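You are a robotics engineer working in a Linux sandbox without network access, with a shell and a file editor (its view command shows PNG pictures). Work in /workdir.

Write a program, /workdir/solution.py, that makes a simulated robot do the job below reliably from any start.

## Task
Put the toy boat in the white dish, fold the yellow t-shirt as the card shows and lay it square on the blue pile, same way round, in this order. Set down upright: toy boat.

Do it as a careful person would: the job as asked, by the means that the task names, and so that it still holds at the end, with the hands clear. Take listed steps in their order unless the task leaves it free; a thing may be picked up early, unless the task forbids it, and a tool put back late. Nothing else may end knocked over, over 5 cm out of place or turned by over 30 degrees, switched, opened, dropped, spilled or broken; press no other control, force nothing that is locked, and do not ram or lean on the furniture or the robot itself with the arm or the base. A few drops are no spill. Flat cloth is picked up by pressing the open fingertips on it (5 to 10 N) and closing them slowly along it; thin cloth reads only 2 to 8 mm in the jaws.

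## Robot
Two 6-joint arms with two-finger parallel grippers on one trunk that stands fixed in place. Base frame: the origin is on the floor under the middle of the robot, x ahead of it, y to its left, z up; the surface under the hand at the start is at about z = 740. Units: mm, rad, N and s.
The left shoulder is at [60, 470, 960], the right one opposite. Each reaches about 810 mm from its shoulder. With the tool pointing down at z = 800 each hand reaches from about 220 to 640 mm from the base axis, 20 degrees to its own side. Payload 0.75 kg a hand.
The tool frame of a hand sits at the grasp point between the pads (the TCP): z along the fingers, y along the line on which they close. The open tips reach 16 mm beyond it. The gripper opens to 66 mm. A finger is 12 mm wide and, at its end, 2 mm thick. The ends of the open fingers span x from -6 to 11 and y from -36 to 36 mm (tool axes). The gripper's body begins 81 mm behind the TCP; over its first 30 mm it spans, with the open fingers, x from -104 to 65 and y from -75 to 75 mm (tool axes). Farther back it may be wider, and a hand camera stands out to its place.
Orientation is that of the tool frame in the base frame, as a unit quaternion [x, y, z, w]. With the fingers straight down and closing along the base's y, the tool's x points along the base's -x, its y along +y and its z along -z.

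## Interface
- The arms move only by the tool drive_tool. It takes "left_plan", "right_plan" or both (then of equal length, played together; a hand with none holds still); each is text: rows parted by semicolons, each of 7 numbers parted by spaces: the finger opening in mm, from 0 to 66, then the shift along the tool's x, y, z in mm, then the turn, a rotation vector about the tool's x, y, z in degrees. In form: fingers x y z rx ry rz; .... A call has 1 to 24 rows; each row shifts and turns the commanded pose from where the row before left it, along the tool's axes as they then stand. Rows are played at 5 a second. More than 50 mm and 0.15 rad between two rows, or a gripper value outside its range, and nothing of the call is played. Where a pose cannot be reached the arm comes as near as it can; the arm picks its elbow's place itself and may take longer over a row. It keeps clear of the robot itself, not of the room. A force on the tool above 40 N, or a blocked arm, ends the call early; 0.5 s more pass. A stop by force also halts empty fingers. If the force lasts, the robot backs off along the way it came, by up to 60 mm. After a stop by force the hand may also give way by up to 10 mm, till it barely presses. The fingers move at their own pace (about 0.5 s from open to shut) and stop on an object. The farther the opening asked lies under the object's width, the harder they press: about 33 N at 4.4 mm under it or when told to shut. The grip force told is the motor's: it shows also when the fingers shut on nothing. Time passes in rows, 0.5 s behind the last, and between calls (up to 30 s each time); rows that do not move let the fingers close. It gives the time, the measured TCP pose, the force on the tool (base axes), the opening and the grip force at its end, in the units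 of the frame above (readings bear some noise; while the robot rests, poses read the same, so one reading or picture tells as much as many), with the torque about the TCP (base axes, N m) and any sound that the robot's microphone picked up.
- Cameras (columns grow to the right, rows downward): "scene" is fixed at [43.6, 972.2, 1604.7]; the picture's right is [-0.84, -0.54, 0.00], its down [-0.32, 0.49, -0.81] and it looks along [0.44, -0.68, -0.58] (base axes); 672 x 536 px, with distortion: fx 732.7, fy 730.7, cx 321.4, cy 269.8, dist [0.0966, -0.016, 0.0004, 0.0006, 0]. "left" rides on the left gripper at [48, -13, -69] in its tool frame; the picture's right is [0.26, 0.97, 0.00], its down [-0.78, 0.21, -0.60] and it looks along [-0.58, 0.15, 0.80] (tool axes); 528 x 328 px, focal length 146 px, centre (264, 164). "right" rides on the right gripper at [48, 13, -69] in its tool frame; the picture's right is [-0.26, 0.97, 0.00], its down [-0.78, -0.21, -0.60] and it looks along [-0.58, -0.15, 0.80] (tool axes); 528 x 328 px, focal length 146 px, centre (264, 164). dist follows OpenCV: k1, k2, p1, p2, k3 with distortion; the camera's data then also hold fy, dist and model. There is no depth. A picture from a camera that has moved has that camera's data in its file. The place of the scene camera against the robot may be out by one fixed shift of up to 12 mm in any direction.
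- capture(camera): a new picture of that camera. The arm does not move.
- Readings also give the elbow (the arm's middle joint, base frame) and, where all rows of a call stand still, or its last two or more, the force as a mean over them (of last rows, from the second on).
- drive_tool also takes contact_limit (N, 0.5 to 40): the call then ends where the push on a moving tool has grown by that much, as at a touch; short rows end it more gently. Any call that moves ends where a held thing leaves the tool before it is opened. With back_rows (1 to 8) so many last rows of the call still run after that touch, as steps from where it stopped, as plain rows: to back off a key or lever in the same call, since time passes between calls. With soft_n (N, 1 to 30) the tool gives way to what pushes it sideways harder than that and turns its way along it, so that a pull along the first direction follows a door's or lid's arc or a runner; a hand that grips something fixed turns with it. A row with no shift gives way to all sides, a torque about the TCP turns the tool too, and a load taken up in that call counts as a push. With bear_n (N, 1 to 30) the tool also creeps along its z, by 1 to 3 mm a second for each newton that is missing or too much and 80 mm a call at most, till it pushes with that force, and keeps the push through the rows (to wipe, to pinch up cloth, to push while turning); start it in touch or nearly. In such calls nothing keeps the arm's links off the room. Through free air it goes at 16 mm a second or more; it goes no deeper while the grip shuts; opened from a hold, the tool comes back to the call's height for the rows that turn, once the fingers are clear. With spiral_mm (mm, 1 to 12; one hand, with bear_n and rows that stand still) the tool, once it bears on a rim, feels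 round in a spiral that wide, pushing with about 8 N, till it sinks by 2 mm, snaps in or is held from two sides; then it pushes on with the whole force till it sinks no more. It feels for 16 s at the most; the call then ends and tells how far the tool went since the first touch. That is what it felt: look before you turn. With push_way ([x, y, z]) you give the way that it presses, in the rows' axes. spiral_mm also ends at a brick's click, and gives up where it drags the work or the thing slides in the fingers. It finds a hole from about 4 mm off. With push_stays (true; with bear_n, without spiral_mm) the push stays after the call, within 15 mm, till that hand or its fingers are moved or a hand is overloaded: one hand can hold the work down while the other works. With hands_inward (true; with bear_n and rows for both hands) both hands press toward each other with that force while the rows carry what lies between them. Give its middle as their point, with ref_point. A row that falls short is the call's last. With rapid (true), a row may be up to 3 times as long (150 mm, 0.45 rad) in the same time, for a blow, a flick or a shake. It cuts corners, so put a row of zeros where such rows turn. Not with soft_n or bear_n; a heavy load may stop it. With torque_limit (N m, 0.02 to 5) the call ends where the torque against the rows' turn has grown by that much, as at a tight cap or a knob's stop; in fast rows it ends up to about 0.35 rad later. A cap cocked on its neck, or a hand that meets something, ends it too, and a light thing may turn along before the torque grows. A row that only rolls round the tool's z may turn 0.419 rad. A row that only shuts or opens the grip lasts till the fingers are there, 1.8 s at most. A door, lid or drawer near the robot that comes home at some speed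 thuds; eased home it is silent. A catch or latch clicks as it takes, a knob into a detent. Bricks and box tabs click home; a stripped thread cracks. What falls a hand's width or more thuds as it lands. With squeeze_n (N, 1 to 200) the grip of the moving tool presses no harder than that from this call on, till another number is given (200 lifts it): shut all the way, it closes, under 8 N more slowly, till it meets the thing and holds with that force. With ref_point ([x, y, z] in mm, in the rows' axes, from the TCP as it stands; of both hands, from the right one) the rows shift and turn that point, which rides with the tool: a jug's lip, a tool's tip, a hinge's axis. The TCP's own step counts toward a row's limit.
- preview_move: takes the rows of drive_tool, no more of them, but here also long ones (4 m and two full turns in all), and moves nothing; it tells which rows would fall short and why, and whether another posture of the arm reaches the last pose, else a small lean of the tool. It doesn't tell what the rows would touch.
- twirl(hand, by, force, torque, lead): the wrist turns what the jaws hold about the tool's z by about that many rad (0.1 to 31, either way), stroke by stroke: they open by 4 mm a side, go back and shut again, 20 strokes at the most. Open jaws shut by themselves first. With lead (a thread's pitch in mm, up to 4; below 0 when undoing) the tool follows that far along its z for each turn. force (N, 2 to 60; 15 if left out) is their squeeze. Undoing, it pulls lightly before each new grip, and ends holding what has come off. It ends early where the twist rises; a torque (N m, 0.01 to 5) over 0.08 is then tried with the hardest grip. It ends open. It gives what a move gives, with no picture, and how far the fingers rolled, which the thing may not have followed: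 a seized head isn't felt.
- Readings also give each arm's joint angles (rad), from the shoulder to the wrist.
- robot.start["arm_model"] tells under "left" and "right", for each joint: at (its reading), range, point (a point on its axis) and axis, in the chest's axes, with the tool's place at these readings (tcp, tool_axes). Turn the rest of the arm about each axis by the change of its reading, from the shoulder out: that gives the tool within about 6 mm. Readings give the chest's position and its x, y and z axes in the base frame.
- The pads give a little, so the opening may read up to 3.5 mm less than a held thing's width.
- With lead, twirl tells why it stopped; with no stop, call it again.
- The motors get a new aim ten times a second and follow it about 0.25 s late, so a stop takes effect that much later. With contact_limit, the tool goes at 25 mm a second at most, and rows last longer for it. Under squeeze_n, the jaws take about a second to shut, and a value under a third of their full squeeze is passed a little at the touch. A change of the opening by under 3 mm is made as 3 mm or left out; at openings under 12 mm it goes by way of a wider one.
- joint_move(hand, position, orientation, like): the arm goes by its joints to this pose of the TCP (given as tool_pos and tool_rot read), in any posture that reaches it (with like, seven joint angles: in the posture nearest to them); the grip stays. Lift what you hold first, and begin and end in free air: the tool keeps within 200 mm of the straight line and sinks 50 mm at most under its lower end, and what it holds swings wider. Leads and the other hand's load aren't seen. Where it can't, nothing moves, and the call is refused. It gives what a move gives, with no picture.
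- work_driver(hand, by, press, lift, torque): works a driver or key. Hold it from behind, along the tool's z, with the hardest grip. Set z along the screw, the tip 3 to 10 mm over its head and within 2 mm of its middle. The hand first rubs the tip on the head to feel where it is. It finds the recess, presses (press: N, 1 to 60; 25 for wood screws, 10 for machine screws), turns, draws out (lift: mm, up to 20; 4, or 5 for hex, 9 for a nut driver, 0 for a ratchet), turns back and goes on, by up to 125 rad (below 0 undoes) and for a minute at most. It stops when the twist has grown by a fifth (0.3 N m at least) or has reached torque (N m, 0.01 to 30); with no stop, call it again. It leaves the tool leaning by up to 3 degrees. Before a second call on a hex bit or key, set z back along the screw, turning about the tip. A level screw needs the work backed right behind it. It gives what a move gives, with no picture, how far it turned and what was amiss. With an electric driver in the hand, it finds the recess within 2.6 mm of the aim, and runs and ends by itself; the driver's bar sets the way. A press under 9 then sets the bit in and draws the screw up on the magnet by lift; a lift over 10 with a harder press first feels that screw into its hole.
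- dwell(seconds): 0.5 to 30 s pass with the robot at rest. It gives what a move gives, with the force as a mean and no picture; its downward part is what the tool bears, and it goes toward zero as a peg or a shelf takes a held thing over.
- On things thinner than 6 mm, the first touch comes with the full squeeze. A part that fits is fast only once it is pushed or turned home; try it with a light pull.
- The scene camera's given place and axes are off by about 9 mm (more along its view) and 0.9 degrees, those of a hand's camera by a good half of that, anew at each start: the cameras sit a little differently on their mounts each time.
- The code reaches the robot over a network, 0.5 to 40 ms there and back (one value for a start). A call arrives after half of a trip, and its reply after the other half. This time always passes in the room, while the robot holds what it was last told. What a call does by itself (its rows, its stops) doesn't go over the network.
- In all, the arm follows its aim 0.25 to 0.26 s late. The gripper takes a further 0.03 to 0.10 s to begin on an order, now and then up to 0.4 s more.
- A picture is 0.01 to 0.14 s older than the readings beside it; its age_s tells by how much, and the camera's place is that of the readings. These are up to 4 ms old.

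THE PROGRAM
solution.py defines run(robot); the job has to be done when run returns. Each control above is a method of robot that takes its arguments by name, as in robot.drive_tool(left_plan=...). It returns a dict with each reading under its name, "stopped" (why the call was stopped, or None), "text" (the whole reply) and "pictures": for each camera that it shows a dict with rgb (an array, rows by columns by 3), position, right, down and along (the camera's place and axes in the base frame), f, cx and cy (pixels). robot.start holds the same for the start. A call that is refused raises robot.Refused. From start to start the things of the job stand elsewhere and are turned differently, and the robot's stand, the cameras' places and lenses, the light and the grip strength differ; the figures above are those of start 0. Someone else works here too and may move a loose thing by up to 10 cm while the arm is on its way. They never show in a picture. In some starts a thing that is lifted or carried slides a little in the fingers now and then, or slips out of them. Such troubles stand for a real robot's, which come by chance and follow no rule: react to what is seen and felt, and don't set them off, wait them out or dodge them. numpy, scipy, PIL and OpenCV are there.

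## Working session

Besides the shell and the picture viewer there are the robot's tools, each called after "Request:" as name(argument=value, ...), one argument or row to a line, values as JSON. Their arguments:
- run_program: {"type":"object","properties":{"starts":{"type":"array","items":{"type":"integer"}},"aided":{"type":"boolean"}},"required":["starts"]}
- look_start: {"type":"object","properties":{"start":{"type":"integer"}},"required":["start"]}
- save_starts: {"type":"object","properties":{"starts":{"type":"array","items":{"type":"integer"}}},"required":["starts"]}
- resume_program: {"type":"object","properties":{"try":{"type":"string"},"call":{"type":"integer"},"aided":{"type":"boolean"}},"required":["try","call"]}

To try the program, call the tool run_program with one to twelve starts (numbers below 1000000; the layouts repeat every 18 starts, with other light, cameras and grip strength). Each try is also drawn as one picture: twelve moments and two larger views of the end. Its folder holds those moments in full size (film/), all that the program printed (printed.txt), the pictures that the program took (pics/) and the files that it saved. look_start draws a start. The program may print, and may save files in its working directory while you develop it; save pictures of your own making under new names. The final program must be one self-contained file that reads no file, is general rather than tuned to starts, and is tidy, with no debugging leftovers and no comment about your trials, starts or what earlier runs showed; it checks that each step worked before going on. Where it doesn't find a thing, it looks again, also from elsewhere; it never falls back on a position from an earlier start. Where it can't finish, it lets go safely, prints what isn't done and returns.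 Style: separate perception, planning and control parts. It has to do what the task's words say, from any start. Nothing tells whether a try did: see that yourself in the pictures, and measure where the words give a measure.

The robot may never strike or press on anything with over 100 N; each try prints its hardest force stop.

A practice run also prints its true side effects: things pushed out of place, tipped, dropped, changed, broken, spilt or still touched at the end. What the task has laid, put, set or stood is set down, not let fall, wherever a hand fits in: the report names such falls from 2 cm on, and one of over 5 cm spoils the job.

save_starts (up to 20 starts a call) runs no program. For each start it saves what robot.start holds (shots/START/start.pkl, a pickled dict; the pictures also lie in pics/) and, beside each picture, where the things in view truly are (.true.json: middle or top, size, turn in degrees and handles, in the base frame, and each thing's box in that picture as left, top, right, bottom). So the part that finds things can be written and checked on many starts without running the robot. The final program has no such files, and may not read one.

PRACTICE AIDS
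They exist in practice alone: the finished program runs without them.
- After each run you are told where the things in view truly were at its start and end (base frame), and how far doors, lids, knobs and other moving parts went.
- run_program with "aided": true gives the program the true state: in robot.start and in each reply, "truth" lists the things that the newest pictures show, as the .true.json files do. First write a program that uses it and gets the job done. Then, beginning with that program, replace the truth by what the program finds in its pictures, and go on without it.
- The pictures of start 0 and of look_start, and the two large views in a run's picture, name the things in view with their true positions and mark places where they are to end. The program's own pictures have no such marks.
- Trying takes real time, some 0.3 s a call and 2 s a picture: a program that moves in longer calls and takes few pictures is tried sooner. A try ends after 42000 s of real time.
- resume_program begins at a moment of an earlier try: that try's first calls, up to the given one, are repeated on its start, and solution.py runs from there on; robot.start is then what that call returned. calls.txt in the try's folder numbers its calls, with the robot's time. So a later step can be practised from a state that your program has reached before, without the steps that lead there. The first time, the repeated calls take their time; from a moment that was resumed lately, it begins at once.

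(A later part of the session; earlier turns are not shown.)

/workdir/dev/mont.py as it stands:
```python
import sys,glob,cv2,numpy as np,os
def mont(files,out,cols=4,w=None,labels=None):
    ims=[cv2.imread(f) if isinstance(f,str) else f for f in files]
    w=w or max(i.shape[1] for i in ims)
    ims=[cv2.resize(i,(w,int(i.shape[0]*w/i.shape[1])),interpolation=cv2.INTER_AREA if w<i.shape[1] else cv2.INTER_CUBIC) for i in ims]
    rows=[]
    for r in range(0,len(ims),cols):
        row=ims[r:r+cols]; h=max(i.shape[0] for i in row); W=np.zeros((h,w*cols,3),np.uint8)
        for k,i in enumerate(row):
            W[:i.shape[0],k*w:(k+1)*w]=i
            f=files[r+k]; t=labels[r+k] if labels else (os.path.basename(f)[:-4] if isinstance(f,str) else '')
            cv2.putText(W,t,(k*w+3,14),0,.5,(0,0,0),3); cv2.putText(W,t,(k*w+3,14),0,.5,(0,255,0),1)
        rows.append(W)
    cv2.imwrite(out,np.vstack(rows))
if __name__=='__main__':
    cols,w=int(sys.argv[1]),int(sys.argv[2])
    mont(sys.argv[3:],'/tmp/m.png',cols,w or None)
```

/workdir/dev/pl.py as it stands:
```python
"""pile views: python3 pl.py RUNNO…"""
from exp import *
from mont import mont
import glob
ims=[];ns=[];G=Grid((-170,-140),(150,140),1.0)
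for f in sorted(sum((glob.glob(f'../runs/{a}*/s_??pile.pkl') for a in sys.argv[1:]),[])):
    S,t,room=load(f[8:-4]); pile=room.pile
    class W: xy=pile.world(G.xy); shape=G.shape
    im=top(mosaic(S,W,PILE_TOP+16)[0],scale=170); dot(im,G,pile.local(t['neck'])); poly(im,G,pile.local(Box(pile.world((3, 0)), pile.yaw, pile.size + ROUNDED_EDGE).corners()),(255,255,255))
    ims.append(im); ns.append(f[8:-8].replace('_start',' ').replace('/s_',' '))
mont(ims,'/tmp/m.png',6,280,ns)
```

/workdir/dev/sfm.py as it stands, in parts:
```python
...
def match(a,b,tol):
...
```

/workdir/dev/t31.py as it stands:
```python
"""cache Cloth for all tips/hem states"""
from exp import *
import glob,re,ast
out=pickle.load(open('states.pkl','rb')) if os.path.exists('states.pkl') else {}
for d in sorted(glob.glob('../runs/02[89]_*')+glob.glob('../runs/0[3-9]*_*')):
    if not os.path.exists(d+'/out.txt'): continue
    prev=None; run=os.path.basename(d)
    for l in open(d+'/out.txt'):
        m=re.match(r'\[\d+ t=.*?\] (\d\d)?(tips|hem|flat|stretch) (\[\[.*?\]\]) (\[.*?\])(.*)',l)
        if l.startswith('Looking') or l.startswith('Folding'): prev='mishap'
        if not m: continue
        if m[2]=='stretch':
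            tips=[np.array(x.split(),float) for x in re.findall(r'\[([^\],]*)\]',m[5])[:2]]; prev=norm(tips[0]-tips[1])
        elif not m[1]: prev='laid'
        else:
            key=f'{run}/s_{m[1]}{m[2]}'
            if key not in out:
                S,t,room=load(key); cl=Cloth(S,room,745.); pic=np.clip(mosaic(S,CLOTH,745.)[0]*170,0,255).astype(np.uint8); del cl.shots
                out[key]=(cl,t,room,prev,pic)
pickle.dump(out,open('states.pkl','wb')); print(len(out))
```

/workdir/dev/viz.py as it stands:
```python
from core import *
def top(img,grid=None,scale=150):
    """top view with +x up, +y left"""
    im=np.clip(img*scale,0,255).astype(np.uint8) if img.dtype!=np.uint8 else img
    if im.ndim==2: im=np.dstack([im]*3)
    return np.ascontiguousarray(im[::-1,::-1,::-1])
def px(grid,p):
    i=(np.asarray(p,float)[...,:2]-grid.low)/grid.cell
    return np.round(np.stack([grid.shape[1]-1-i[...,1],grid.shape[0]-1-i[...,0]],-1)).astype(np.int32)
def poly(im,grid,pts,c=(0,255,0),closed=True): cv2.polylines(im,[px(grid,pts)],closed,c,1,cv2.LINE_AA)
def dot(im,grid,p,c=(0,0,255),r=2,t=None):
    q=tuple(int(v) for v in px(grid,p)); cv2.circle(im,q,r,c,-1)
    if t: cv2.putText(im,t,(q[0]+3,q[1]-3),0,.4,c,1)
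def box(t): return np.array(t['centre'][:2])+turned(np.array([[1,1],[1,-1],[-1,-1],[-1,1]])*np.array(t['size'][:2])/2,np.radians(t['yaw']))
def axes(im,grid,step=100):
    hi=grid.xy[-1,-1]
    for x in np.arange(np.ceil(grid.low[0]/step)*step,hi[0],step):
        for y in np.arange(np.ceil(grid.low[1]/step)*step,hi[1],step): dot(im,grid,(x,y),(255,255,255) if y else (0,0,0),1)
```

Request:
run_program(
  starts=[54,61,62,75,64,65,63,70,68,69,67,59],
  aided=true,
)

```text
start 54: the program ran to its end; ended at 308 s after 258 calls; force stops 0; side effects: none; picture: runs/032_start54/film.png
truly, at the start (base frame, mm): toy boat middle [544.0, -12.0, 757.0], turned -153.0 degrees; white dish top [562.0, 216.0, 745.0], turned -91.0 degrees; yellow t-shirt middle [347.0, -11.0, 768.0], its own corners (two of the hem, then the upper outer ends) [[291.0, 22.0, 742.0], [296.0, -70.0, 742.0], [319.0, -104.0, 741.0], [326.0, 79.0, 741.0]], the middle of its top edge [439.0, -57.0, 742.0], 21% lying open; folded blue t-shirt middle [356.0, 272.0, 771.0], turned -77.0 degrees; folded blue t-shirt middle [358.0, 270.0, 750.0], turned -80.0 degrees; white dish middle [562.0, 216.0, 751.0], turned -91.0 degrees
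truly, at the end (base frame, mm): toy boat middle [564.0, 215.0, 762.0], turned 152.0 degrees; white dish top [562.0, 216.0, 745.0], turned -91.0 degrees; yellow t-shirt middle [338.0, 258.0, 798.0], its own corners (two of the hem, then the upper outer ends) [[407.0, 323.0, 788.0], [404.0, 237.0, 791.0], [410.0, 216.0, 795.0], [387.0, 284.0, 788.0]], the middle of its top edge [453.0, 309.0, 783.0], 27% lying open; folded blue t-shirt middle [355.0, 268.0, 771.0], turned -75.0 degrees; folded blue t-shirt middle [358.0, 272.0, 750.0], turned -76.0 degrees; white dish middle [562.0, 216.0, 751.0], turned -91.0 degrees

start 61: the program ran to its end; ended at 349 s after 274 calls; force stops 0; side effects: none; picture: runs/032_start61/film.png
truly, at the start (base frame, mm): toy boat middle [415.0, -81.0, 757.0], turned -151.0 degrees; white dish top [664.0, 261.0, 745.0], turned -88.0 degrees; yellow t-shirt middle [339.0, 81.0, 768.0], its own corners (two of the hem, then the upper outer ends) [[286.0, 119.0, 742.0], [284.0, 27.0, 742.0], [303.0, -9.0, 741.0], [325.0, 173.0, 741.0]], the middle of its top edge [426.0, 29.0, 742.0], 21% lying open; folded blue t-shirt middle [396.0, 371.0, 771.0], turned -107.0 degrees; folded blue t-shirt middle [391.0, 364.0, 750.0], turned -110.0 degrees; white dish middle [664.0, 261.0, 751.0], turned -88.0 degrees
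truly, at the end (base frame, mm): toy boat middle [663.0, 259.0, 762.0], turned 161.0 degrees; white dish top [664.0, 261.0, 745.0], turned -88.0 degrees; yellow t-shirt middle [372.0, 382.0, 800.0], its own corners (two of the hem, then the upper outer ends) [[468.0, 394.0, 788.0], [431.0, 345.0, 793.0], [391.0, 374.0, 804.0], [435.0, 400.0, 806.0]], the middle of its top edge [484.0, 358.0, 783.0], 24% lying open; folded blue t-shirt middle [396.0, 370.0, 771.0], turned -105.0 degrees; folded blue t-shirt middle [395.0, 367.0, 750.0], turned -106.0 degrees; white dish middle [664.0, 261.0, 751.0], turned -88.0 degrees

start 62: the program ran to its end; ended at 297 s after 231 calls; force stops 0; side effects: none; picture: runs/032_start62/film.png
truly, at the start (base frame, mm): toy boat middle [555.0, -153.0, 757.0], turned 97.0 degrees; white dish top [600.0, 291.0, 745.0], turned -94.0 degrees; yellow t-shirt middle [388.0, 104.0, 768.0], its own corners (two of the hem, then the upper outer ends) [[323.0, 110.0, 742.0], [368.0, 30.0, 742.0], [402.0, 9.0, 741.0], [330.0, 177.0, 741.0]], the middle of its top edge [490.0, 103.0, 742.0], 20% lying open; folded blue t-shirt middle [395.0, 403.0, 771.0], turned -99.0 degrees; folded blue t-shirt middle [392.0, 390.0, 750.0], turned -102.0 degrees; white dish middle [600.0, 291.0, 751.0], turned -94.0 degrees; folding card middle [829.0, 201.0, 872.0], turned -97.0 degrees
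truly, at the end (base frame, mm): toy boat middle [601.0, 291.0, 762.0], turned -18.0 degrees; white dish top [600.0, 291.0, 745.0], turned -94.0 degrees; yellow t-shirt middle [468.0, -259.0, 746.0], its own corners (two of the hem, then the upper outer ends) [[550.0, -11.0, 748.0], [690.0, -215.0, 760.0], [487.0, -405.0, 748.0], [237.0, -152.0, 744.0]], the middle of its top edge [328.0, -399.0, 744.0], 89% lying open; folded blue t-shirt middle [395.0, 403.0, 771.0], turned -99.0 degrees; folded blue t-shirt middle [392.0, 390.0, 750.0], turned -102.0 degrees; white dish middle [600.0, 291.0, 751.0], turned -94.0 degrees

start 75: the program ran to its end; ended at 305 s after 253 calls; force stops 0; side effects: none; picture: runs/032_start75/film.png
truly, at the start (base frame, mm): toy boat middle [537.0, -186.0, 757.0], turned 161.0 degrees; white dish top [529.0, 99.0, 745.0], turned -86.0 degrees; yellow t-shirt middle [341.0, -30.0, 768.0], its own corners (two of the hem, then the upper outer ends) [[278.0, -13.0, 742.0], [308.0, -100.0, 742.0], [338.0, -127.0, 741.0], [296.0, 52.0, 741.0]], the middle of its top edge [441.0, -49.0, 742.0], 20% lying open; folded blue t-shirt middle [320.0, 261.0, 771.0], turned -92.0 degrees; folded blue t-shirt middle [318.0, 251.0, 750.0], turned -94.0 degrees; white dish middle [529.0, 99.0, 751.0], turned -86.0 degrees; folding card middle [754.0, -13.0, 872.0], turned -83.0 degrees
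truly, at the end (base frame, mm): toy boat middle [547.0, 126.0, 762.0], turned 144.0 degrees; white dish top [540.0, 128.0, 745.0], turned -84.0 degrees; yellow t-shirt middle [303.0, 253.0, 798.0], its own corners (two of the hem, then the upper outer ends) [[384.0, 312.0, 793.0], [326.0, 217.0, 789.0], [341.0, 213.0, 785.0], [385.0, 277.0, 785.0]], the middle of its top edge [439.0, 240.0, 778.0], 28% lying open; folded blue t-shirt middle [320.0, 261.0, 771.0], turned -92.0 degrees; folded blue t-shirt middle [318.0, 251.0, 750.0], turned -94.0 degrees; white dish middle [540.0, 128.0, 751.0], turned -84.0 degrees

start 64: the program ran to its end; ended at 314 s after 257 calls; force stops 0; side effects: none; picture: runs/032_start64/film.png
truly, at the start (base frame, mm): toy boat middle [411.0, -225.0, 757.0], turned -130.0 degrees; white dish top [568.0, 261.0, 745.0], turned -85.0 degrees; yellow t-shirt middle [402.0, 19.0, 768.0], its own corners (two of the hem, then the upper outer ends) [[340.0, 39.0, 742.0], [366.0, -49.0, 742.0], [395.0, -77.0, 741.0], [361.0, 103.0, 741.0]], the middle of its top edge [501.0, -4.0, 742.0], 20% lying open; folded blue t-shirt middle [360.0, 293.0, 771.0], turned -85.0 degrees; folded blue t-shirt middle [362.0, 287.0, 750.0], turned -88.0 degrees; white dish middle [568.0, 261.0, 751.0], turned -85.0 degrees
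truly, at the end (base frame, mm): toy boat middle [571.0, 260.0, 762.0], turned -23.0 degrees; white dish top [568.0, 261.0, 745.0], turned -85.0 degrees; yellow t-shirt middle [331.0, 293.0, 797.0], its own corners (two of the hem, then the upper outer ends) [[393.0, 338.0, 791.0], [411.0, 224.0, 786.0], [369.0, 269.0, 788.0], [381.0, 351.0, 792.0]], the middle of its top edge [459.0, 316.0, 783.0], 29% lying open; folded blue t-shirt middle [356.0, 297.0, 771.0], turned -83.0 degrees; folded blue t-shirt middle [359.0, 300.0, 750.0], turned -84.0 degrees; white dish middle [568.0, 261.0, 751.0], turned -85.0 degrees

start 65: the program ran to its end; ended at 270 s after 223 calls; force stops 0; side effects: none; picture: runs/032_start65/film.png
truly, at the start (base frame, mm): toy boat middle [503.0, -167.0, 757.0], turned 130.0 degrees; white dish top [570.0, 132.0, 745.0], turned -58.0 degrees; yellow t-shirt middle [413.0, 27.0, 768.0], its own corners (two of the hem, then the upper outer ends) [[348.0, 20.0, 742.0], [407.0, -50.0, 742.0], [445.0, -64.0, 741.0], [342.0, 87.0, 741.0]], the middle of its top edge [513.0, 45.0, 742.0], 20% lying open; folded blue t-shirt middle [347.0, 306.0, 771.0], turned -90.0 degrees; folded blue t-shirt middle [346.0, 297.0, 750.0], turned -93.0 degrees; white dish middle [570.0, 132.0, 751.0], turned -58.0 degrees
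truly, at the end (base frame, mm): toy boat middle [574.0, 132.0, 762.0], turned -34.0 degrees; white dish top [570.0, 136.0, 745.0], turned -58.0 degrees; yellow t-shirt middle [390.0, -180.0, 757.0], its own corners (two of the hem, then the upper outer ends) [[382.0, -173.0, 779.0], [383.0, -194.0, 811.0], [367.0, -236.0, 763.0], [396.0, -221.0, 748.0]], the middle of its top edge [289.0, -230.0, 742.0], 25% lying open; folded blue t-shirt middle [347.0, 306.0, 771.0], turned -90.0 degrees; folded blue t-shirt middle [346.0, 297.0, 750.0], turned -93.0 degrees; white dish middle [570.0, 136.0, 751.0], turned -58.0 degrees

start 63: the program ran to its end; ended at 284 s after 243 calls; force stops 0; side effects: none; picture: runs/032_start63/film.png
truly, at the start (base frame, mm): toy boat middle [483.0, -72.0, 757.0], turned -88.0 degrees; white dish top [596.0, 211.0, 745.0], turned -121.0 degrees; yellow t-shirt middle [426.0, 55.0, 768.0], its own corners (two of the hem, then the upper outer ends) [[362.0, 68.0, 742.0], [397.0, -17.0, 742.0], [429.0, -41.0, 741.0], [375.0, 134.0, 741.0]], the middle of its top edge [527.0, 43.0, 742.0], 20% lying open; folded blue t-shirt middle [354.0, 308.0, 771.0], turned -90.0 degrees; folded blue t-shirt middle [353.0, 298.0, 750.0], turned -93.0 degrees; white dish middle [596.0, 211.0, 751.0], turned -121.0 degrees
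truly, at the end (base frame, mm): toy boat middle [596.0, 211.0, 762.0], turned -26.0 degrees; white dish top [596.0, 211.0, 745.0], turned -121.0 degrees; yellow t-shirt middle [339.0, 311.0, 795.0], its own corners (two of the hem, then the upper outer ends) [[416.0, 355.0, 795.0], [402.0, 265.0, 789.0], [364.0, 316.0, 790.0], [364.0, 336.0, 809.0]], the middle of its top edge [467.0, 325.0, 781.0], 30% lying open; folded blue t-shirt middle [352.0, 309.0, 771.0], turned -88.0 degrees; folded blue t-shirt middle [356.0, 309.0, 750.0], turned -88.0 degrees; white dish middle [596.0, 211.0, 751.0], turned -121.0 degrees

start 70: the program ran to its end; ended at 249 s after 205 calls; force stops 0; side effects: none; picture: runs/032_start70/film.png
truly, at the start (base frame, mm): toy boat middle [470.0, -204.0, 757.0], turned 123.0 degrees; white dish top [562.0, 176.0, 745.0], turned -74.0 degrees; yellow t-shirt middle [422.0, 36.0, 768.0], its own corners (two of the hem, then the upper outer ends) [[369.0, 74.0, 742.0], [366.0, -17.0, 742.0], [386.0, -53.0, 741.0], [409.0, 129.0, 741.0]], the middle of its top edge [509.0, -17.0, 742.0], 21% lying open; folded blue t-shirt middle [345.0, 276.0, 771.0], turned -83.0 degrees; folded blue t-shirt middle [347.0, 271.0, 750.0], turned -86.0 degrees; white dish middle [562.0, 176.0, 751.0], turned -74.0 degrees; folding card middle [761.0, 145.0, 872.0], turned -94.0 degrees
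truly, at the end (base frame, mm): toy boat middle [562.0, 177.0, 762.0], turned -47.0 degrees; white dish top [561.0, 180.0, 745.0], turned -74.0 degrees; yellow t-shirt middle [369.0, -173.0, 748.0], its own corners (two of the hem, then the upper outer ends) [[346.0, -109.0, 746.0], [222.0, 42.0, 746.0], [570.0, -34.0, 748.0], [301.0, -413.0, 754.0]], the middle of its top edge [485.0, -264.0, 742.0], 65% lying open; folded blue t-shirt middle [345.0, 276.0, 771.0], turned -83.0 degrees; folded blue t-shirt middle [347.0, 271.0, 750.0], turned -86.0 degrees; white dish middle [561.0, 180.0, 751.0], turned -74.0 degrees

start 68: the program ran to its end; ended at 300 s after 250 calls; force stops 0; side effects: none; picture: runs/032_start68/film.png
truly, at the start (base frame, mm): toy boat middle [501.0, -267.0, 757.0], turned -68.0 degrees; white dish top [614.0, 88.0, 745.0], turned -115.0 degrees; yellow t-shirt middle [378.0, -110.0, 768.0], its own corners (two of the hem, then the upper outer ends) [[317.0, -84.0, 742.0], [335.0, -175.0, 742.0], [362.0, -205.0, 741.0], [344.0, -23.0, 741.0]], the middle of its top edge [474.0, -142.0, 742.0], 20% lying open; folded blue t-shirt middle [392.0, 160.0, 771.0], turned -91.0 degrees; folded blue t-shirt middle [391.0, 150.0, 750.0], turned -93.0 degrees; white dish middle [614.0, 88.0, 751.0], turned -115.0 degrees
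truly, at the end (base frame, mm): toy boat middle [627.0, 114.0, 762.0], turned -33.0 degrees; white dish top [624.0, 111.0, 745.0], turned -115.0 degrees; yellow t-shirt middle [365.0, 162.0, 799.0], its own corners (two of the hem, then the upper outer ends) [[443.0, 242.0, 783.0], [405.0, 148.0, 793.0], [388.0, 116.0, 801.0], [430.0, 175.0, 787.0]], the middle of its top edge [490.0, 183.0, 783.0], 27% lying open; folded blue t-shirt middle [380.0, 171.0, 771.0], turned -83.0 degrees; folded blue t-shirt middle [390.0, 151.0, 750.0], turned -93.0 degrees

start 69: the program ran to its end; ended at 212 s after 181 calls; force stops 0; side effects: none; picture: runs/032_start69/film.png
truly, at the start (base frame, mm): toy boat middle [367.0, -94.0, 757.0], turned -129.0 degrees; white dish top [612.0, 208.0, 745.0], turned -81.0 degrees; yellow t-shirt middle [364.0, 86.0, 768.0], its own corners (two of the hem, then the upper outer ends) [[310.0, 124.0, 742.0], [308.0, 32.0, 742.0], [328.0, -4.0, 741.0], [350.0, 178.0, 741.0]], the middle of its top edge [451.0, 34.0, 742.0], 20% lying open; folded blue t-shirt middle [357.0, 343.0, 771.0], turned -103.0 degrees; folded blue t-shirt middle [353.0, 333.0, 750.0], turned -106.0 degrees; white dish middle [612.0, 208.0, 751.0], turned -81.0 degrees
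truly, at the end (base frame, mm): toy boat middle [613.0, 208.0, 762.0], turned -25.0 degrees; white dish top [612.0, 208.0, 745.0], turned -81.0 degrees; yellow t-shirt middle [517.0, -194.0, 749.0], its own corners (two of the hem, then the upper outer ends) [[415.0, -102.0, 742.0], [485.0, -22.0, 770.0], [324.0, -226.0, 751.0], [713.0, -253.0, 743.0]], the middle of its top edge [519.0, -339.0, 754.0], 59% lying open; folded blue t-shirt middle [357.0, 343.0, 771.0], turned -103.0 degrees; folded blue t-shirt middle [353.0, 333.0, 750.0], turned -106.0 degrees; white dish middle [612.0, 208.0, 751.0], turned -81.0 degrees

start 67: the program ran to its end; ended at 258 s after 216 calls; force stops 0; side effects: none; picture: runs/032_start67/film.png
truly, at the start (base frame, mm): toy boat middle [490.0, -223.0, 757.0], turned -3.0 degrees; white dish top [626.0, 190.0, 745.0], turned -91.0 degrees; yellow t-shirt middle [359.0, 9.0, 768.0], its own corners (two of the hem, then the upper outer ends) [[294.0, 4.0, 742.0], [351.0, -68.0, 742.0], [389.0, -83.0, 741.0], [289.0, 71.0, 741.0]], the middle of its top edge [460.0, 25.0, 742.0], 20% lying open; folded blue t-shirt middle [347.0, 278.0, 771.0], turned -97.0 degrees; folded blue t-shirt middle [345.0, 264.0, 750.0], turned -100.0 degrees; white dish middle [626.0, 190.0, 751.0], turned -91.0 degrees
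truly, at the end (base frame, mm): toy boat middle [628.0, 190.0, 762.0], turned -26.0 degrees; white dish top [626.0, 190.0, 745.0], turned -91.0 degrees; yellow t-shirt middle [391.0, -161.0, 754.0], its own corners (two of the hem, then the upper outer ends) [[502.0, -163.0, 766.0], [389.0, -174.0, 790.0], [380.0, -204.0, 760.0], [309.0, -169.0, 776.0]], the middle of its top edge [247.0, -204.0, 742.0], 32% lying open; folded blue t-shirt middle [347.0, 278.0, 771.0], turned -97.0 degrees; folded blue t-shirt middle [345.0, 264.0, 750.0], turned -100.0 degrees; white dish middle [626.0, 190.0, 751.0], turned -91.0 degrees

start 59: the program ran to its end; ended at 308 s after 252 calls; force stops 0; side effects: none; picture: runs/032_start59/film.png
truly, at the start (base frame, mm): toy boat middle [421.0, -201.0, 757.0], turned -129.0 degrees; white dish top [651.0, 177.0, 745.0], turned -124.0 degrees; yellow t-shirt middle [362.0, -39.0, 768.0], its own corners (two of the hem, then the upper outer ends) [[301.0, -14.0, 742.0], [320.0, -104.0, 742.0], [347.0, -134.0, 741.0], [327.0, 48.0, 741.0]], the middle of its top edge [458.0, -70.0, 742.0], 20% lying open; folded blue t-shirt middle [342.0, 315.0, 771.0], turned -92.0 degrees; folded blue t-shirt middle [341.0, 304.0, 750.0], turned -95.0 degrees; white dish middle [651.0, 177.0, 751.0], turned -124.0 degrees
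truly, at the end (base frame, mm): toy boat middle [654.0, 177.0, 762.0], turned 154.0 degrees; white dish top [650.0, 177.0, 745.0], turned -124.0 degrees; yellow t-shirt middle [314.0, 314.0, 798.0], its own corners (two of the hem, then the upper outer ends) [[383.0, 365.0, 784.0], [367.0, 248.0, 786.0], [333.0, 276.0, 807.0], [378.0, 335.0, 785.0]], the middle of its top edge [438.0, 320.0, 783.0], 27% lying open; folded blue t-shirt middle [335.0, 319.0, 771.0], turned -89.0 degrees; folded blue t-shirt middle [337.0, 318.0, 750.0], turned -90.0 degrees
```

```bash
cd /workdir; for d in runs/032*; do echo "== $d"; grep -E "^package|^  size|JUDGE|again|TEXT|UNREACH|Not done|^trim|^hem fit" $d/out.txt | sed -E 's/Box\(centre=array|np.float64|array//g; s/(\.[0-9]{2})[0-9]+/\1/g; s/Frame\(centre=//' | cut -c1-150; done; cd dev; python3 pl.py 032
```

```text
== runs/032_start54
hem fit - None print 320.0
hem fit S ([ 103.2, -204.4]), yaw=(0.29)) print 0.0
package ([ 357.1, -176.9]), yaw=(0.37), size=([218. , 183.5])) -5.6 [([212.3,  48.1]), ([212.5, -82.2])]
  size [-3.9 -7.5] edges [-3.7 -7.  -4.2  2.7] sides -17.77 1.15 neck [69.1 -3. ] [30.1 42.7 37.8 25.2  4.9]
[235 t=281.3 r=2490] JUDGE 1 0.43 its edges are not on the pile's
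== runs/032_start59
hem fit - None print 388.0
hem fit F ([  87.9, -116.6]), yaw=(0.11)) print 0.0
package ([ 361.8, -153. ]), yaw=(0.47), size=([223.8, 179.8])) -2.1 [([219.4,  53.6]), ([214.9, -70.2])]
  size [ -2.8 -11.6] edges [-11.3  -5.2  -0.4   2.2] sides -16.21 0.57 neck [69.1  4. ] [46.5 45.4 24.6 14.9 26.9]
[229 t=281.5 r=2614] JUDGE 1 0.47 it is not the size of the others
== runs/032_start61
hem fit - None print 288.0
hem fit - None print 0.0
hem fit F ([ 57.9, -34.5]), yaw=(-0.01)) print 0.0
package ([ 358.3, -163.8]), yaw=(0.54), size=([211.6, 191.5])) -1.0 [([205.6,  56.5]), ([212.1, -72.9])]
  size [-32.  -10.9] edges [  3.7 -22.6 -14.6  -9.4] sides -21.14 3.00 neck [61.7 -1.1] [128.   90.6  15.7  16.3  10.8]
[255 t=326.1 r=2739] JUDGE 1 1.28 it is not the size of the others
Not done: the t-shirt does not lie neatly on the pile (it is not the size of the others).
== runs/032_start62
hem fit - None print 84.0
TEXT 0]] / stopped in row 1 (left hand): the held thing left the tool; the commanded pose is now the measured one
Looking at the shirt again: the cloth slipped or the move was cut short
hem fit - None print 156.0
hem fit - None print 4.0
hem fit F ([150.5,   1.7]), yaw=(-0.10)) print 2920.0
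hem fit S ([ 242., -318.]), yaw=(0.48)) print 0.0
Not done: the t-shirt does not lie neatly on the pile (the shirt would not lie flat).
== runs/032_start63
hem fit - None print 316.0
hem fit F ([  76.2, -103.8]), yaw=(0.11)) print 0.0
package ([ 363.5, -158.2]), yaw=(0.41), size=([225.6, 204.6])) -7.0 [([216. ,  65.3]), ([214. , -79.8])]
  size [-5.9  8.7] edges [ 6.9 -2.2  1.7 -3.9] sides -4.03 7.69 neck [74.8  4.8] [34.8 30.8 22.2 18.5 29.9]
[220 t=258.3 r=2464] JUDGE 1 0.35 it is not the size of the others
== runs/032_start64
hem fit - None print 404.0
hem fit F ([ 100.7, -193.1]), yaw=(0.31)) print 0.0
package ([ 355.4, -174. ]), yaw=(0.41), size=([223.8, 191.3])) -3.1 [([218.6,  54.7]), ([211.4, -77. ])]
  size [-0.  -1.2] edges [-2.5 -6.2  1.1  5.8] sides -11.19 5.16 neck [67.  -3.9] [ 4.8 26.9 31.5 25.5  2.2]
[234 t=287.1 r=2439] JUDGE 1 0.32 it doesn't lie square on the pile
== runs/032_start65
hem fit - None print 232.0
hem fit F ([  14.3, -143.8]), yaw=(0.06)) print 8.0
TEXT 0]]
[209 t=258.1 r=2225] JUDGE 1 inf the cloth slipped or the move was cut short
Not done: the t-shirt does not lie neatly on the pile (the cloth slipped or the move was cut short).
== runs/032_start67
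hem fit - None print 232.0
hem fit S ([  85.4, -142.3]), yaw=(0.15)) print 0.0
package ([ 371.4, -160.6]), yaw=(0.32), size=([260.1, 187.6])) -8.9 [([244.6,  46.1]), ([228.1, -89.8])]
[206 t=248.2 r=2147] JUDGE 1 inf the shirt has not folded to the right size
Not done: the t-shirt does not lie neatly on the pile (the shirt has not folded to the right size).
== runs/032_start68
hem fit - None print 756.0
hem fit S ([ 118.7, -286.2]), yaw=(0.44)) print 4.0
package ([ 365.1, -189.3]), yaw=(0.45), size=([217.2, 187.9])) -3.2 [([211.1,  48.6]), ([218.7, -76. ])]
  size [  0.5 -18.6] edges [-9.7 -5.5 -9.5  5.3] sides -23.60 -1.03 neck [75.6 -7.5] [74.5 56.6 49.7 42.1  6. ]
[236 t=285.2 r=2485] JUDGE 1 0.74 it is not the size of the others
== runs/032_start69
hem fit - None print 296.0
TEXT 0]] / stopped in row 5 (right hand): the held thing left the tool; the commanded pose is now the measured one
Looking at the shirt again: the cloth slipped or the move was cut short
hem fit - None print 856.0
TEXT 0]] / stopped in row 3 (right hand): the held thing left the tool; the commanded pose is now the measured one
Looking at the shirt again: the cloth slipped or the move was cut short
hem fit - None print 668.0
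hem fit - None print 460.0
hem fit S ([ -49.2, -168.2]), yaw=(0.39)) print 0.0
Not done: the t-shirt does not lie neatly on the pile (the shirt would not lie flat).
== runs/032_start70
hem fit - None print 276.0
hem fit F ([ 456.3, -402.3]), yaw=(-4.58)) print 0.0
hem fit S ([ 218., -312.]), yaw=(0.43)) print 0.0
hem fit S ([ 218., -312.]), yaw=(0.43)) print 0.0
TEXT 0]] / stopped in row 1 (left hand): the held thing left the tool; the commanded pose is now the measured one
Looking at the shirt again: the cloth slipped or the move was cut short
hem fit - None print 352.0
Not done: the t-shirt does not lie neatly on the pile (the shirt would not lie flat).
== runs/032_start75
hem fit - None print 384.0
hem fit F ([  16.5, -144.4]), yaw=(0.00)) print 0.0
package ([ 349. , -179.6]), yaw=(0.57), size=([230.9, 181.6])) 0.3 [([224.,  61.]), ([228.4, -70.2])]
  size [  9.3 -14.3] edges [-15.6   2.5   0.9   6.4] sides -18.58 4.40 neck [ 82.  -14.5] [57.3 62.3 38.7 23.1 78.1]
[239 t=290.9 r=2549] JUDGE 1 0.78 its collar doesn't show in the middle
```

View /tmp/m.png

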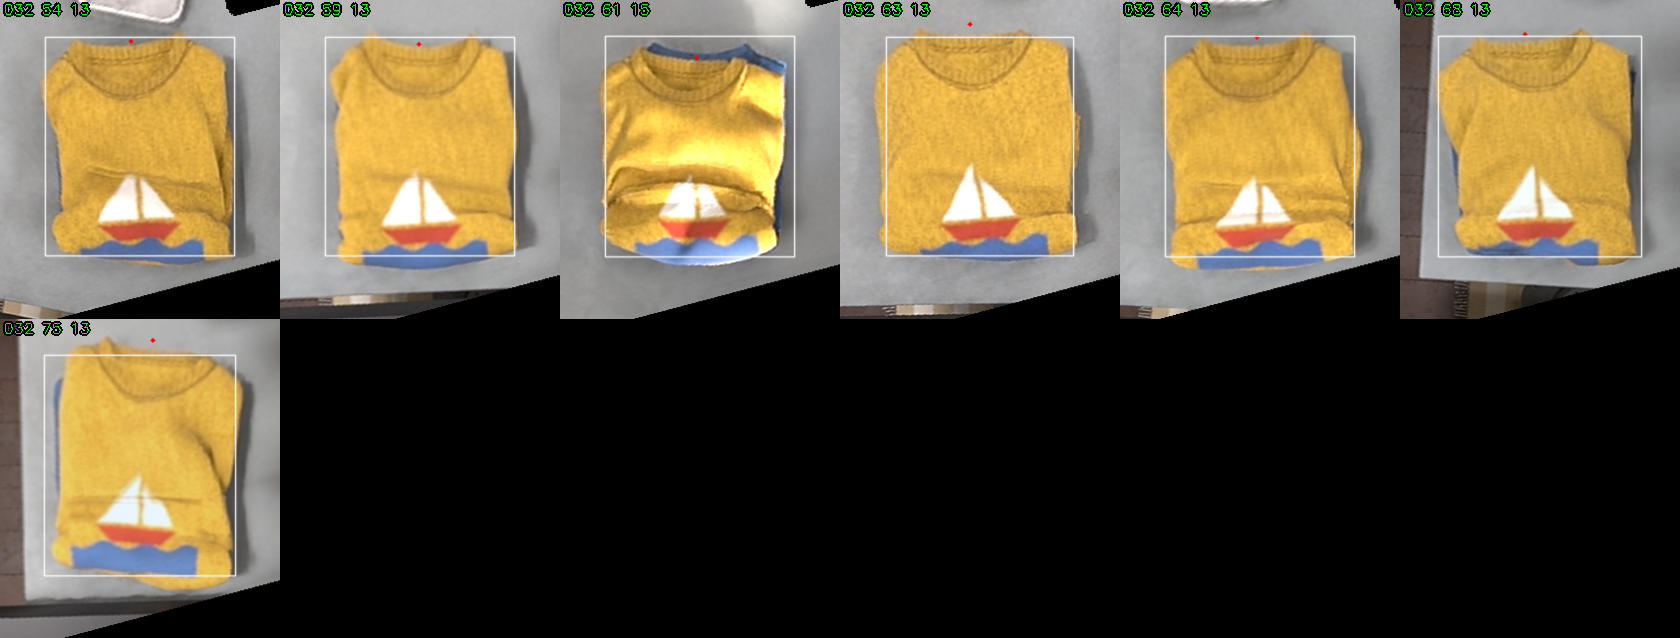

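```bash
cd /workdir; for s in 62 69 70; do echo "== $s"; sed -n '/^whole/,$p' runs/032_start$s/out.txt | grep -E "shut|stretch |TEXT|STOPPED|^whole" | grep -v "^\[.*stretch" | sed -E 's/Frame\(centre=array|np.float64|array//g; s/(\.[0-9]{2})[0-9]+/\1/g' | cut -c1-210 | awk '/^   stretch/{printf "%d/%d ",$2,$2-$3; next}{print}'; done; echo == 65; tail -22 runs/032_start65/out.txt | grep -vE "^  File|^    |Trace" | cut -c1-330
```

```text
== 62
whole ([ 186.3, -187.4]), yaw=(0.84)) 0.22 False
  shut 2.0 ('left', 5.2, 5.2, ([376.6, 190.2, 740. ]), ([ 0.7, -0.8, 10.4]), 25, 0) ('right', 3.4, 33.0, ([416.4,  16.2, 740. ]), ([0.6, 6.3, 5. ]), 22, 7) 
297/23 322/26 [84 t=95.7 r=456] STOPPED stopped in row 1 (left hand): the held thing left the tool; the commanded pose is now the measured one
TEXT 0]] / stopped in row 1 (left hand): the held thing left the tool; the commanded pose is now the measured one
whole ([ 505.2, -244.9]), yaw=(2.64)) 0.16 False
  shut 1.6 ('left', 0.0, 19.0, ([340.4, -89.9, 740. ]), ([1.6, 2.1, 8.7]), -102, 14) ('right', 3.4, 32.7, ([ 511.2, -196.5,  740. ]), ([-3. ,  1.5,  4.8]), 53, 0) 
  shut 7.2 ('left', 6.5, 13.1, ([348.1, -91.9, 740. ]), ([ 8.1, -2.9,  7.4]), -58, 17) FIRM
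297/13 322/21 347/34 whole ([ 290.5, -184.1]), yaw=(1.13)) 0.13 False
  shut 1.5 ('left', 2.2, 32.0, ([420.6, 135.8, 740. ]), ([-2.5, -2.1,  7.5]), -27, 0) ('right', 5.9, 6.1, ([ 290.2, -155.1,  740. ]), ([-1.1,  0.9,  5.9]), 21, 0) 
341/7 366/8 391/12 416/7 441/11 466/19 491/27 516/36 whole ([230.4, -74.5]), yaw=(0.13)) 0.44 False
  shut 1.6 ('right', 2.8, 8.4, ([ 546.5, -186.5,  740. ]), ([1.8, 8.3, 3.7]), 39, 0) ('left', 2.9, 31.6, ([575.8, 100.1, 740. ]), ([ 0.8, -5.4,  6.8]), -51, 14) 
  shut 1.8 ('left', 0.8, 32.8, ([517. ,  -5.1, 740. ]), ([-0.1, -8.5,  7.8]), -60, 24) ('right', 4.9, 8.3, ([241.4,  -3.9, 740. ]), ([1.9, 1. , 3.5]), 15, 21) 
  shut 7.6 ('left', 4.0, 6.1, ([510.7, -11.5, 740. ]), ([-0.7, -8. ,  8.3]), -76, 28) FIRM
whole ([ 300.6, -369.6]), yaw=(0.68)) 0.55 False
  shut 1.6 ('left', 1.6, 31.3, ([548.4, -13.4, 740. ]), ([ 2.3, -7.1,  9.3]), -32, 34) ('right', 3.1, 32.7, ([ 676.2, -247.2,  740. ]), ([1.7, 2.3, 8.4]), 58, 28) 
== 69
whole ([ 227.8, -223. ]), yaw=(1.29)) 0.15 False
  shut 1.5 ('left', 4.8, 7.7, ([289.7, 110.8, 740. ]), ([0.4, 0.9, 7.2]), -117, 0) ('right', 1.7, 22.7, ([446.5,  23.5, 740. ]), ([0.1, 2.6, 5.7]), 63, 14) 
297/30 322/36 [70 t=77.2 r=383] STOPPED stopped in row 5 (right hand): the held thing left the tool; the commanded pose is now the measured one
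TEXT 0]] / stopped in row 5 (right hand): the held thing left the tool; the commanded pose is now the measured one
whole ([ 206.6, -396.3]), yaw=(1.25)) 0.22 False
  shut 1.6 ('left', 4.4, 28.8, ([339.3, -25.3, 740. ]), ([ 2.5, -1.5,  6.6]), -135, 0) ('right', 4.0, 3.0, ([ 427.7, -179.7,  740. ]), ([-1.8,  2.7,  4. ]), 40, 0) 
[91 t=106.1 r=862] STOPPED stopped in row 3 (right hand): the held thing left the tool; the commanded pose is now the measured one
TEXT 0]] / stopped in row 3 (right hand): the held thing left the tool; the commanded pose is now the measured one
whole ([  79.3, -255.5]), yaw=(0.43)) 0.13 False
  shut 1.6 ('left', 2.1, 29.4, ([426.5,   1.4, 740. ]), ([-1.5, -3.2,  2.7]), -54, 3) ('right', 8.4, 4.4, ([279.1, -94.6, 740. ]), ([2.3, 0.2, 4.6]), 125, 0) 
297/8 322/11 347/10 372/10 397/10 422/13 447/18 472/22 497/32 whole ([ 310.7, -272.5]), yaw=(1.40)) 0.33 False
  shut 1.6 ('left', 2.3, 25.2, ([288.2, 140.2, 740. ]), ([-0.1,  0.4,  2.2]), 8, 0) ('right', 2.1, 25.0, ([ 432.9, -200.8,  740. ]), ([-0.9,  2.3,  2.6]), 55, 0) 
393/13 418/11 443/15 468/19 493/27 518/38 whole ([ 296.8, -307.1]), yaw=(1.22)) 0.2 False
  shut 2.1 ('left', 2.5, 22.4, ([286. , 128.5, 740. ]), ([-2.3,  0.7,  2.1]), -23, 0) ('right', 3.1, 25.5, ([ 392. , -221.9,  740. ]), ([-3.2,  0.7,  4.2]), 67, 0) 
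== 70
whole ([350.5, 112.1]), yaw=(-0.56)) 0.22 False
  shut 1.6 ('left', 2.9, 22.4, ([386.6, 144.5, 740. ]), ([-2.3, -0.8,  2.8]), -32, 3) ('right', 3.8, 8.8, ([531. ,  16.7, 740. ]), ([0.8, 9.4, 9.5]), 58, 28) 
297/7 322/10 347/17 372/26 397/41 whole ([ 402. , -360.6]), yaw=(1.53)) 0.44 False
  shut 1.5 ('left', 2.9, 31.2, ([266.1,  15.8, 740. ]), ([-0. , -3.5,  2.4]), -113, 3) ('right', 2.9, 8.5, ([523.5,  16.8, 740. ]), ([4.9, 6.6, 7.7]), 22, 31) 
whole ([ 206.2, -257.7]), yaw=(0.20)) 0.47 False
  shut 1.6 ('left', 1.9, 33.3, ([537. , -14.1, 740. ]), ([ 0.8, -7.1,  6.3]), -35, 31) ('right', 4.8, 5.8, ([ 657.1, -293.4,  740. ]), ([3. , 3.1, 3.3]), 70, 17) 
whole ([ 200.9, -271.9]), yaw=(0.17)) 0.33 False
  shut 1.5 ('left', 4.5, 9.7, ([335.4, -63.1, 740. ]), ([ 4. , -4.9,  3.6]), -134, 10) ('right', 4.5, 4.1, ([ 478. , -420.1,  740. ]), ([0.1, 3. , 0.1]), -7, 0) 
401/3 426/5 451/7 476/13 501/13 526/23 551/32 [157 t=188.9 r=1498] STOPPED stopped in row 1 (left hand): the held thing left the tool; the commanded pose is now the measured one
TEXT 0]] / stopped in row 1 (left hand): the held thing left the tool; the commanded pose is now the measured one
whole ([  62.2, -217.4]), yaw=(0.08)) 0.11 False
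  shut 1.6 ('left', 2.2, 32.1, ([427.7, -38.1, 740. ]), ([-0.1, -3.6,  7.4]), -18, 14) ('right', 3.8, 3.2, ([ 454.9, -332.8,  740. ]), ([ 0.1, -0.3,  2.3]), 19, 0) 
318/8 343/7 368/8 393/10 418/11 443/17 468/24 493/32 518/45 == 65
frame [ 235.9 -236.2] 25.6 1.0 40:93/120 80:93/155 120:93/173 160:90/151 200:92/99 240:92/81 280:91/73 320:87/67 360:78/62 400:75/60
[177 t=207.4 r=1423] 08fold [[608.0, -44.0, 757.0], [621.0, -111.0, 761.0], [424.0, -302.0, 741.0], [361.0, -217.0, 753.0]] [253.0, -231.0, 742.0] 776.0
  shut 1.5 ('right', 6.3, 11.3, array([ 440., -288.,  740.]), array([-0.6, -0.5,  1.4]), 26, 0) 
turn in {'right': array([ 161.8, -134.8])} {'right': (array([139.8, -34.1]), array([ 0., -0.]))}
frame [ 236.6 -238.1] 27.1 0.91 40:93/92 80:92/93 120:91/91 160:89/88 200:89/89 240:88/87 280:86/83 320:81/78 360:71/71 400:66/68
[191 t=224.4 r=1624] 09fold [[608.0, -44.0, 757.0], [620.0, -108.0, 760.0], [348.0, -231.0, 781.0], [360.0, -221.0, 749.0]] [254.0, -231.0, 742.0] 786.0
hem [408.1  44.7] [411.5 -64.8]
  shut 1.5 ('left', 3.0, 5.2, array([559.7, -13.1, 740. ]), array([ 1.3, -7.2,  9.8]), -29, 45) ('right', 0.7, 1.7, array([ 629. , -117.2,  740. ]), array([3.3, 4.7, 7.5]), 68, 38) 
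  shut 3.4 ('right', 3.3, 33.0, array([ 618.8, -113.6,  740. ]), array([3.9, 9.3, 6. ]), 66, 28) FIRM
TEXT 0]]
[209 t=258.1 r=2225] JUDGE 1 inf the cloth slipped or the move was cut short
Not done: the t-shirt does not lie neatly on the pile (the cloth slipped or the move was cut short).
core.Trouble: the cloth slipped or the move was cut short
[222 t=269.0 r=2242] st [[382.0, -173.0, 779.0], [383.0, -194.0, 811.0], [367.0, -236.0, 763.0], [396.0, -221.0, 748.0]] [289.0, -230.0, 742.0] 814.0
[222 t=269.0 r=2242] pile {'name': 'folded blue t-shirt', 'centre': [347.0, 306.0, 771.0], 'size': [189.0, 229.0, 21.0], 'yaw': -90.0, 'tilt': 0, 'foot_top_z': [761.0, 782.0]}
[223 t=270.5 r=2243] end {'name': 'toy boat', 'centre': [574.0, 132.0, 762.0], 'size': [60.0, 28.0, 35.0], 'yaw': -34.0, 'tilt': 0, 'foot_top_z': [745.0, 780.0]}
```

```bash
cd /workdir; cat dev/mm.py | head -12; python3 dev/mm.py 6 320 0 '032_start6[29]/m_[0-9]*.png' '032_start70/m_[0-9]*.png' '032_start61/m_0[0-5]*.png'
```

```text
import sys,cv2,glob,os
sys.path.insert(0,'/workdir/dev')
from mont import mont
cols,w,x0=int(sys.argv[1]),int(sys.argv[2]),int(sys.argv[3]); fs=[];ims=[]
for a in sys.argv[4:]:
    for f in sorted(glob.glob('/workdir/runs/'+a),key=lambda f:(os.path.dirname(f),os.path.getmtime(f))):
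        im=cv2.imread(f); n=os.path.basename(f)
        im=im[:,x0:] if n.startswith('m_') else im[100:480,250:672] if n.startswith('v_') else im
        ims.append(im); fs.append(f.split('runs/')[1].replace('start','s').replace('.png',''))
mont(ims,'/tmp/m.png',cols,w,fs)
```

View /tmp/m.png

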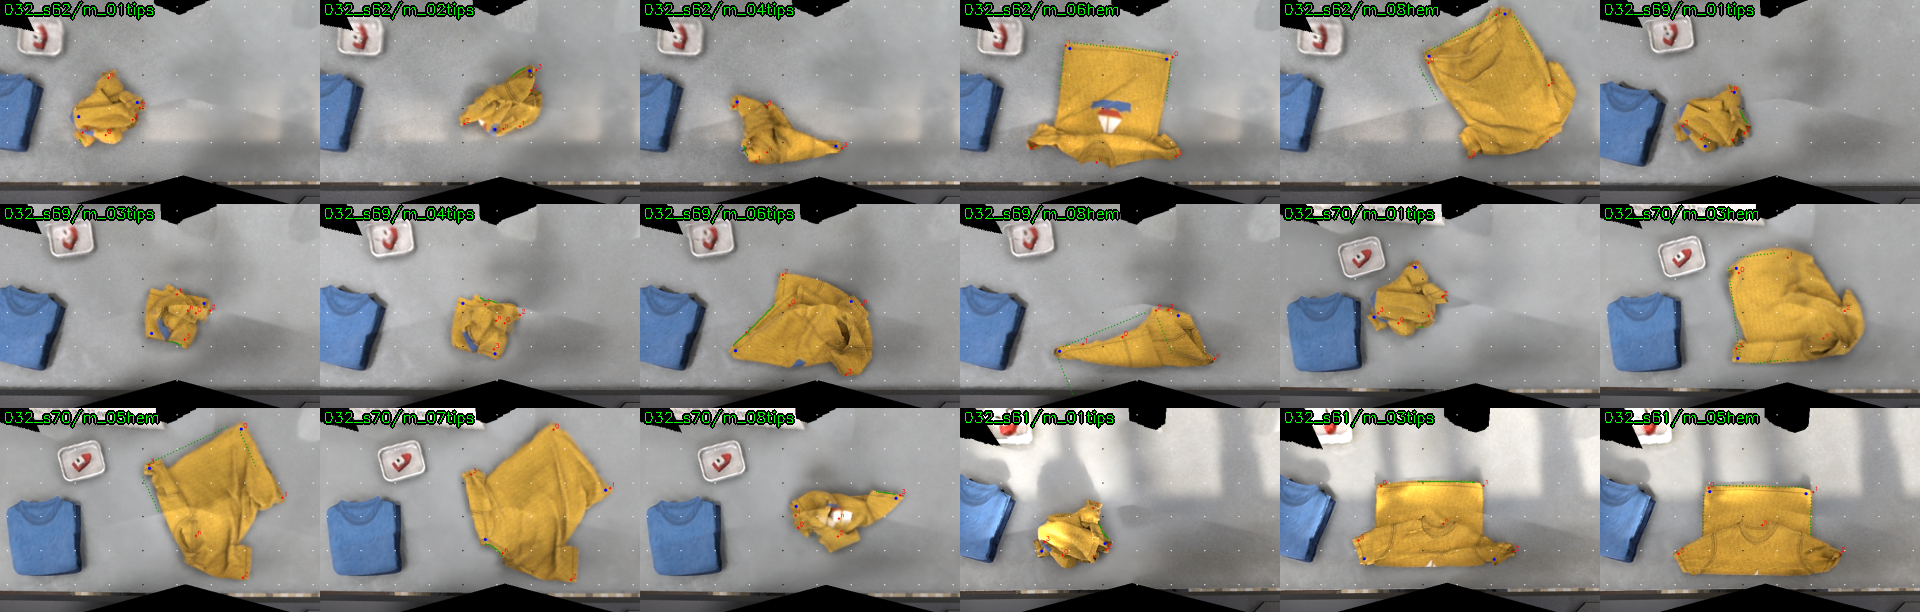

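```bash
cd /workdir; grep -v "| *$" runs/032_start65/texts.log | tail -5 | cut -c1-500; cat runs/03[012]*/texts.log | sed -E 's/^[0-9]+ //; s/[0-9.]+/N/g' | cut -c1-150 | sort | uniq -c | sort -rn | head -14
```

```text
   5074 drive_tool  | 
   1998 drive_tool rapid | 
    691 joint_move hand position orientation | 
    360 drive_tool bear_n | 
    140 drive_tool squeeze_n | 
     26 drive_tool  | stops so far: N, the hardest at N N
     12 drive_tool rapid | stops so far: N, the hardest at N N
      7 drive_tool  | stopped in row N (right hand): the held thing left the tool; the commanded pose is now the measured one
      6 drive_tool  | stopped in row N (left hand): the held thing left the tool; the commanded pose is now the measured one
      4 joint_move hand position orientation | stops so far: N, the hardest at N N
      3 drive_tool bear_n | stops so far: N, the hardest at N N
      2 drive_tool squeeze_n | stopped in row N (left hand): the held thing left the tool; the commanded pose is now the measured one
      1 drive_tool  | stops so far: N, the hardest at N N / stopped in row N (right hand): the force on the tool passed its limit at N N (the readings are fro
      1 drive_tool  | heard: thud
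```

```bash
cd /workdir/dev; python3 t31.py; python3 t33.py first | awk '{print $1,$4,$5}' | tr '\n' ';'; python3 - <<'EOF'
from exp import *
L=[json.loads(l) for l in open('/workdir/runs/032_start65/calls.log')]
for c in L[203:209]:
    r=c['r']; print(c['n'],c['name'],{k:(len(v.split(';')) if 'plan' in k else v) for k,v in c['kw'].items()},r['time_s'],r['left_tool_pos'],r['right_tool_pos'],r['left_joint angles'],r['right_joint angles'],r['left_opening'],r['right_opening'],[ (k,v) for k,v in r.items() if not re.match('(left|right)_(tool|wrist|open|grasp|joint|elbow)|chest|time',k)])
EOF
sed -n '205,210p' ../runs/032_start65/calls.txt | cut -c1-300; grep -l thud ../runs/03*/texts.log
```

```text
291
28s0 S33 S6;28s1 S31 S9;28s10 H28 N7;28s11 S33 S9;28s2 S30 S10;28s3 S40 S7;28s4 S31 S12;28s5 S31 S11;28s6 S20 S16;28s7 S28 S17;28s8 S26 S20;28s9 S37 S11;29s12 S33 S11;29s13 S25 S9;29s15 S29 S15;29s16 S31 S0;29s17 S29 S19;29s18 S31 S4;29s19 S32 S23;29s20 S28 S5;29s21 S40 S8;29s22 S29 N2;29s23 S31 S1;30s24 S20 S11;30s25 S28 S17;30s26 S26 S21;30s27 S36 S8;30s28 S34 S7;30s29 S35 S5;30s30 S33 N14;30s31 S25 S8;30s32 S32 S3;30s35 S28 S16;30s39 S37 S7;30s40 S29 N4;31s36 S30 S17;31s37 S31 S10;31s38 S31 S13;31s41 S31 S2;31s43 S28 S18;31s47 S33 S6;31s48 S35 S2;31s49 S26 S7;31s50 S33 S4;31s53 S26 S6;31s57 S40 S7;31s58 S31 S13;32s54 S31 S5;32s59 S30 S16;32s61 S27 S18;32s62 S48 S17;32s63 S39 S8;32s64 S33 S9;32s65 S34 S5;32s67 S25 S22;32s68 S34 S6;32s69 H24 N8;32s70 S16 N6;32s75 S40 S6;204 drive_tool {'right_plan': 1} 240.7 [546.9, -10.1, 761.4] [617.9, -118.8, 766.9] [0.826, 1.031, 0.0, 1.166, -1.182, 0.173, 1.471] [0.471, 1.131, 0.0, 0.749, 0.387, 0.902, -0.86] 2.6 47.2 [('stopped', None), ("right joints allow a turn about the tool's z of", [3.84, -2.094])]
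205 drive_tool {'right_plan': 2} 241.6 [546.8, -10.1, 761.4] [621.8, -115.5, 763.9] [0.826, 1.031, 0.0, 1.168, -1.182, 0.173, 1.471] [0.471, 1.148, 0.0, 0.73, 0.401, 0.885, -0.869] 2.6 47.5 [('stopped', None), ("right joints allow a turn about the tool's z of", [3.84, -2.094])]
206 drive_tool {'right_plan': 4, 'bear_n': 10.0} 242.9 [546.8, -10.1, 761.3] [625.7, -113.2, 763.8] [0.826, 1.031, 0.0, 1.168, -1.182, 0.173, 1.471] [0.471, 1.166, 0.0, 0.698, 0.403, 0.887, -0.869] 2.6 47.5 [('stopped', None), ('left_mean force', [5.78, -7.83, -6.53]), ('right_mean force', [-14.83, -7.76, 11.77]), ("right joints allow a turn about the tool's z of", [3.84, -2.094])]
207 drive_tool {'right_plan': 9} 246.3 [546.8, -10.0, 761.3] [623.9, -108.8, 763.6] [0.826, 1.031, 0.0, 1.168, -1.182, 0.173, 1.471] [0.48, 1.168, 0.0, 0.695, 0.403, 0.885, -0.866] 2.6 3.3 [('stopped', None), ("right joints allow a turn about the tool's z of", [3.84, -2.094])]
208 drive_tool {'left_plan': 21, 'right_plan': 21} 250.9 [322.8, -117.0, 789.4] [379.6, -240.4, 802.5] [1.339, 0.972, 0.0, 1.389, -1.925, 0.698, 2.517] [0.482, 0.305, 0.0, 2.248, 1.011, 0.333, -1.587] 2.3 3.3 [('stopped', None), ('left hand out of reach, approached as far as the arm can', "row 20 (row 20: the arm would meet the robot's body; short by 3.0 mm and 0.0 rad)"), ("left joints allow a turn about the tool's z of", [1.571, -0.524]), ("right joints allow a turn about the tool's z of", [4.538, -1.396])]
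209 drive_tool {'left_plan': 5, 'right_plan': 5} 258.1 [323.1, -116.8, 849.1] [373.8, -242.9, 865.4] [1.339, 0.833, 0.0, 1.433, -1.813, 0.672, 2.372] [0.482, 0.117, 0.0, 2.224, 0.637, 0.492, -1.18] 28.4 28.1 [('stopped', None), ("left joints allow a turn about the tool's z of", [2.269, -0.698]), ("right joints allow a turn about the tool's z of", [4.189, -1.92])]
205 241.6 s drive_tool
206 242.9 s drive_tool
207 246.3 s drive_tool
208 250.9 s drive_tool
209 258.1 s drive_tool
210 258.8 s drive_tool
../runs/030_start32/texts.log
```

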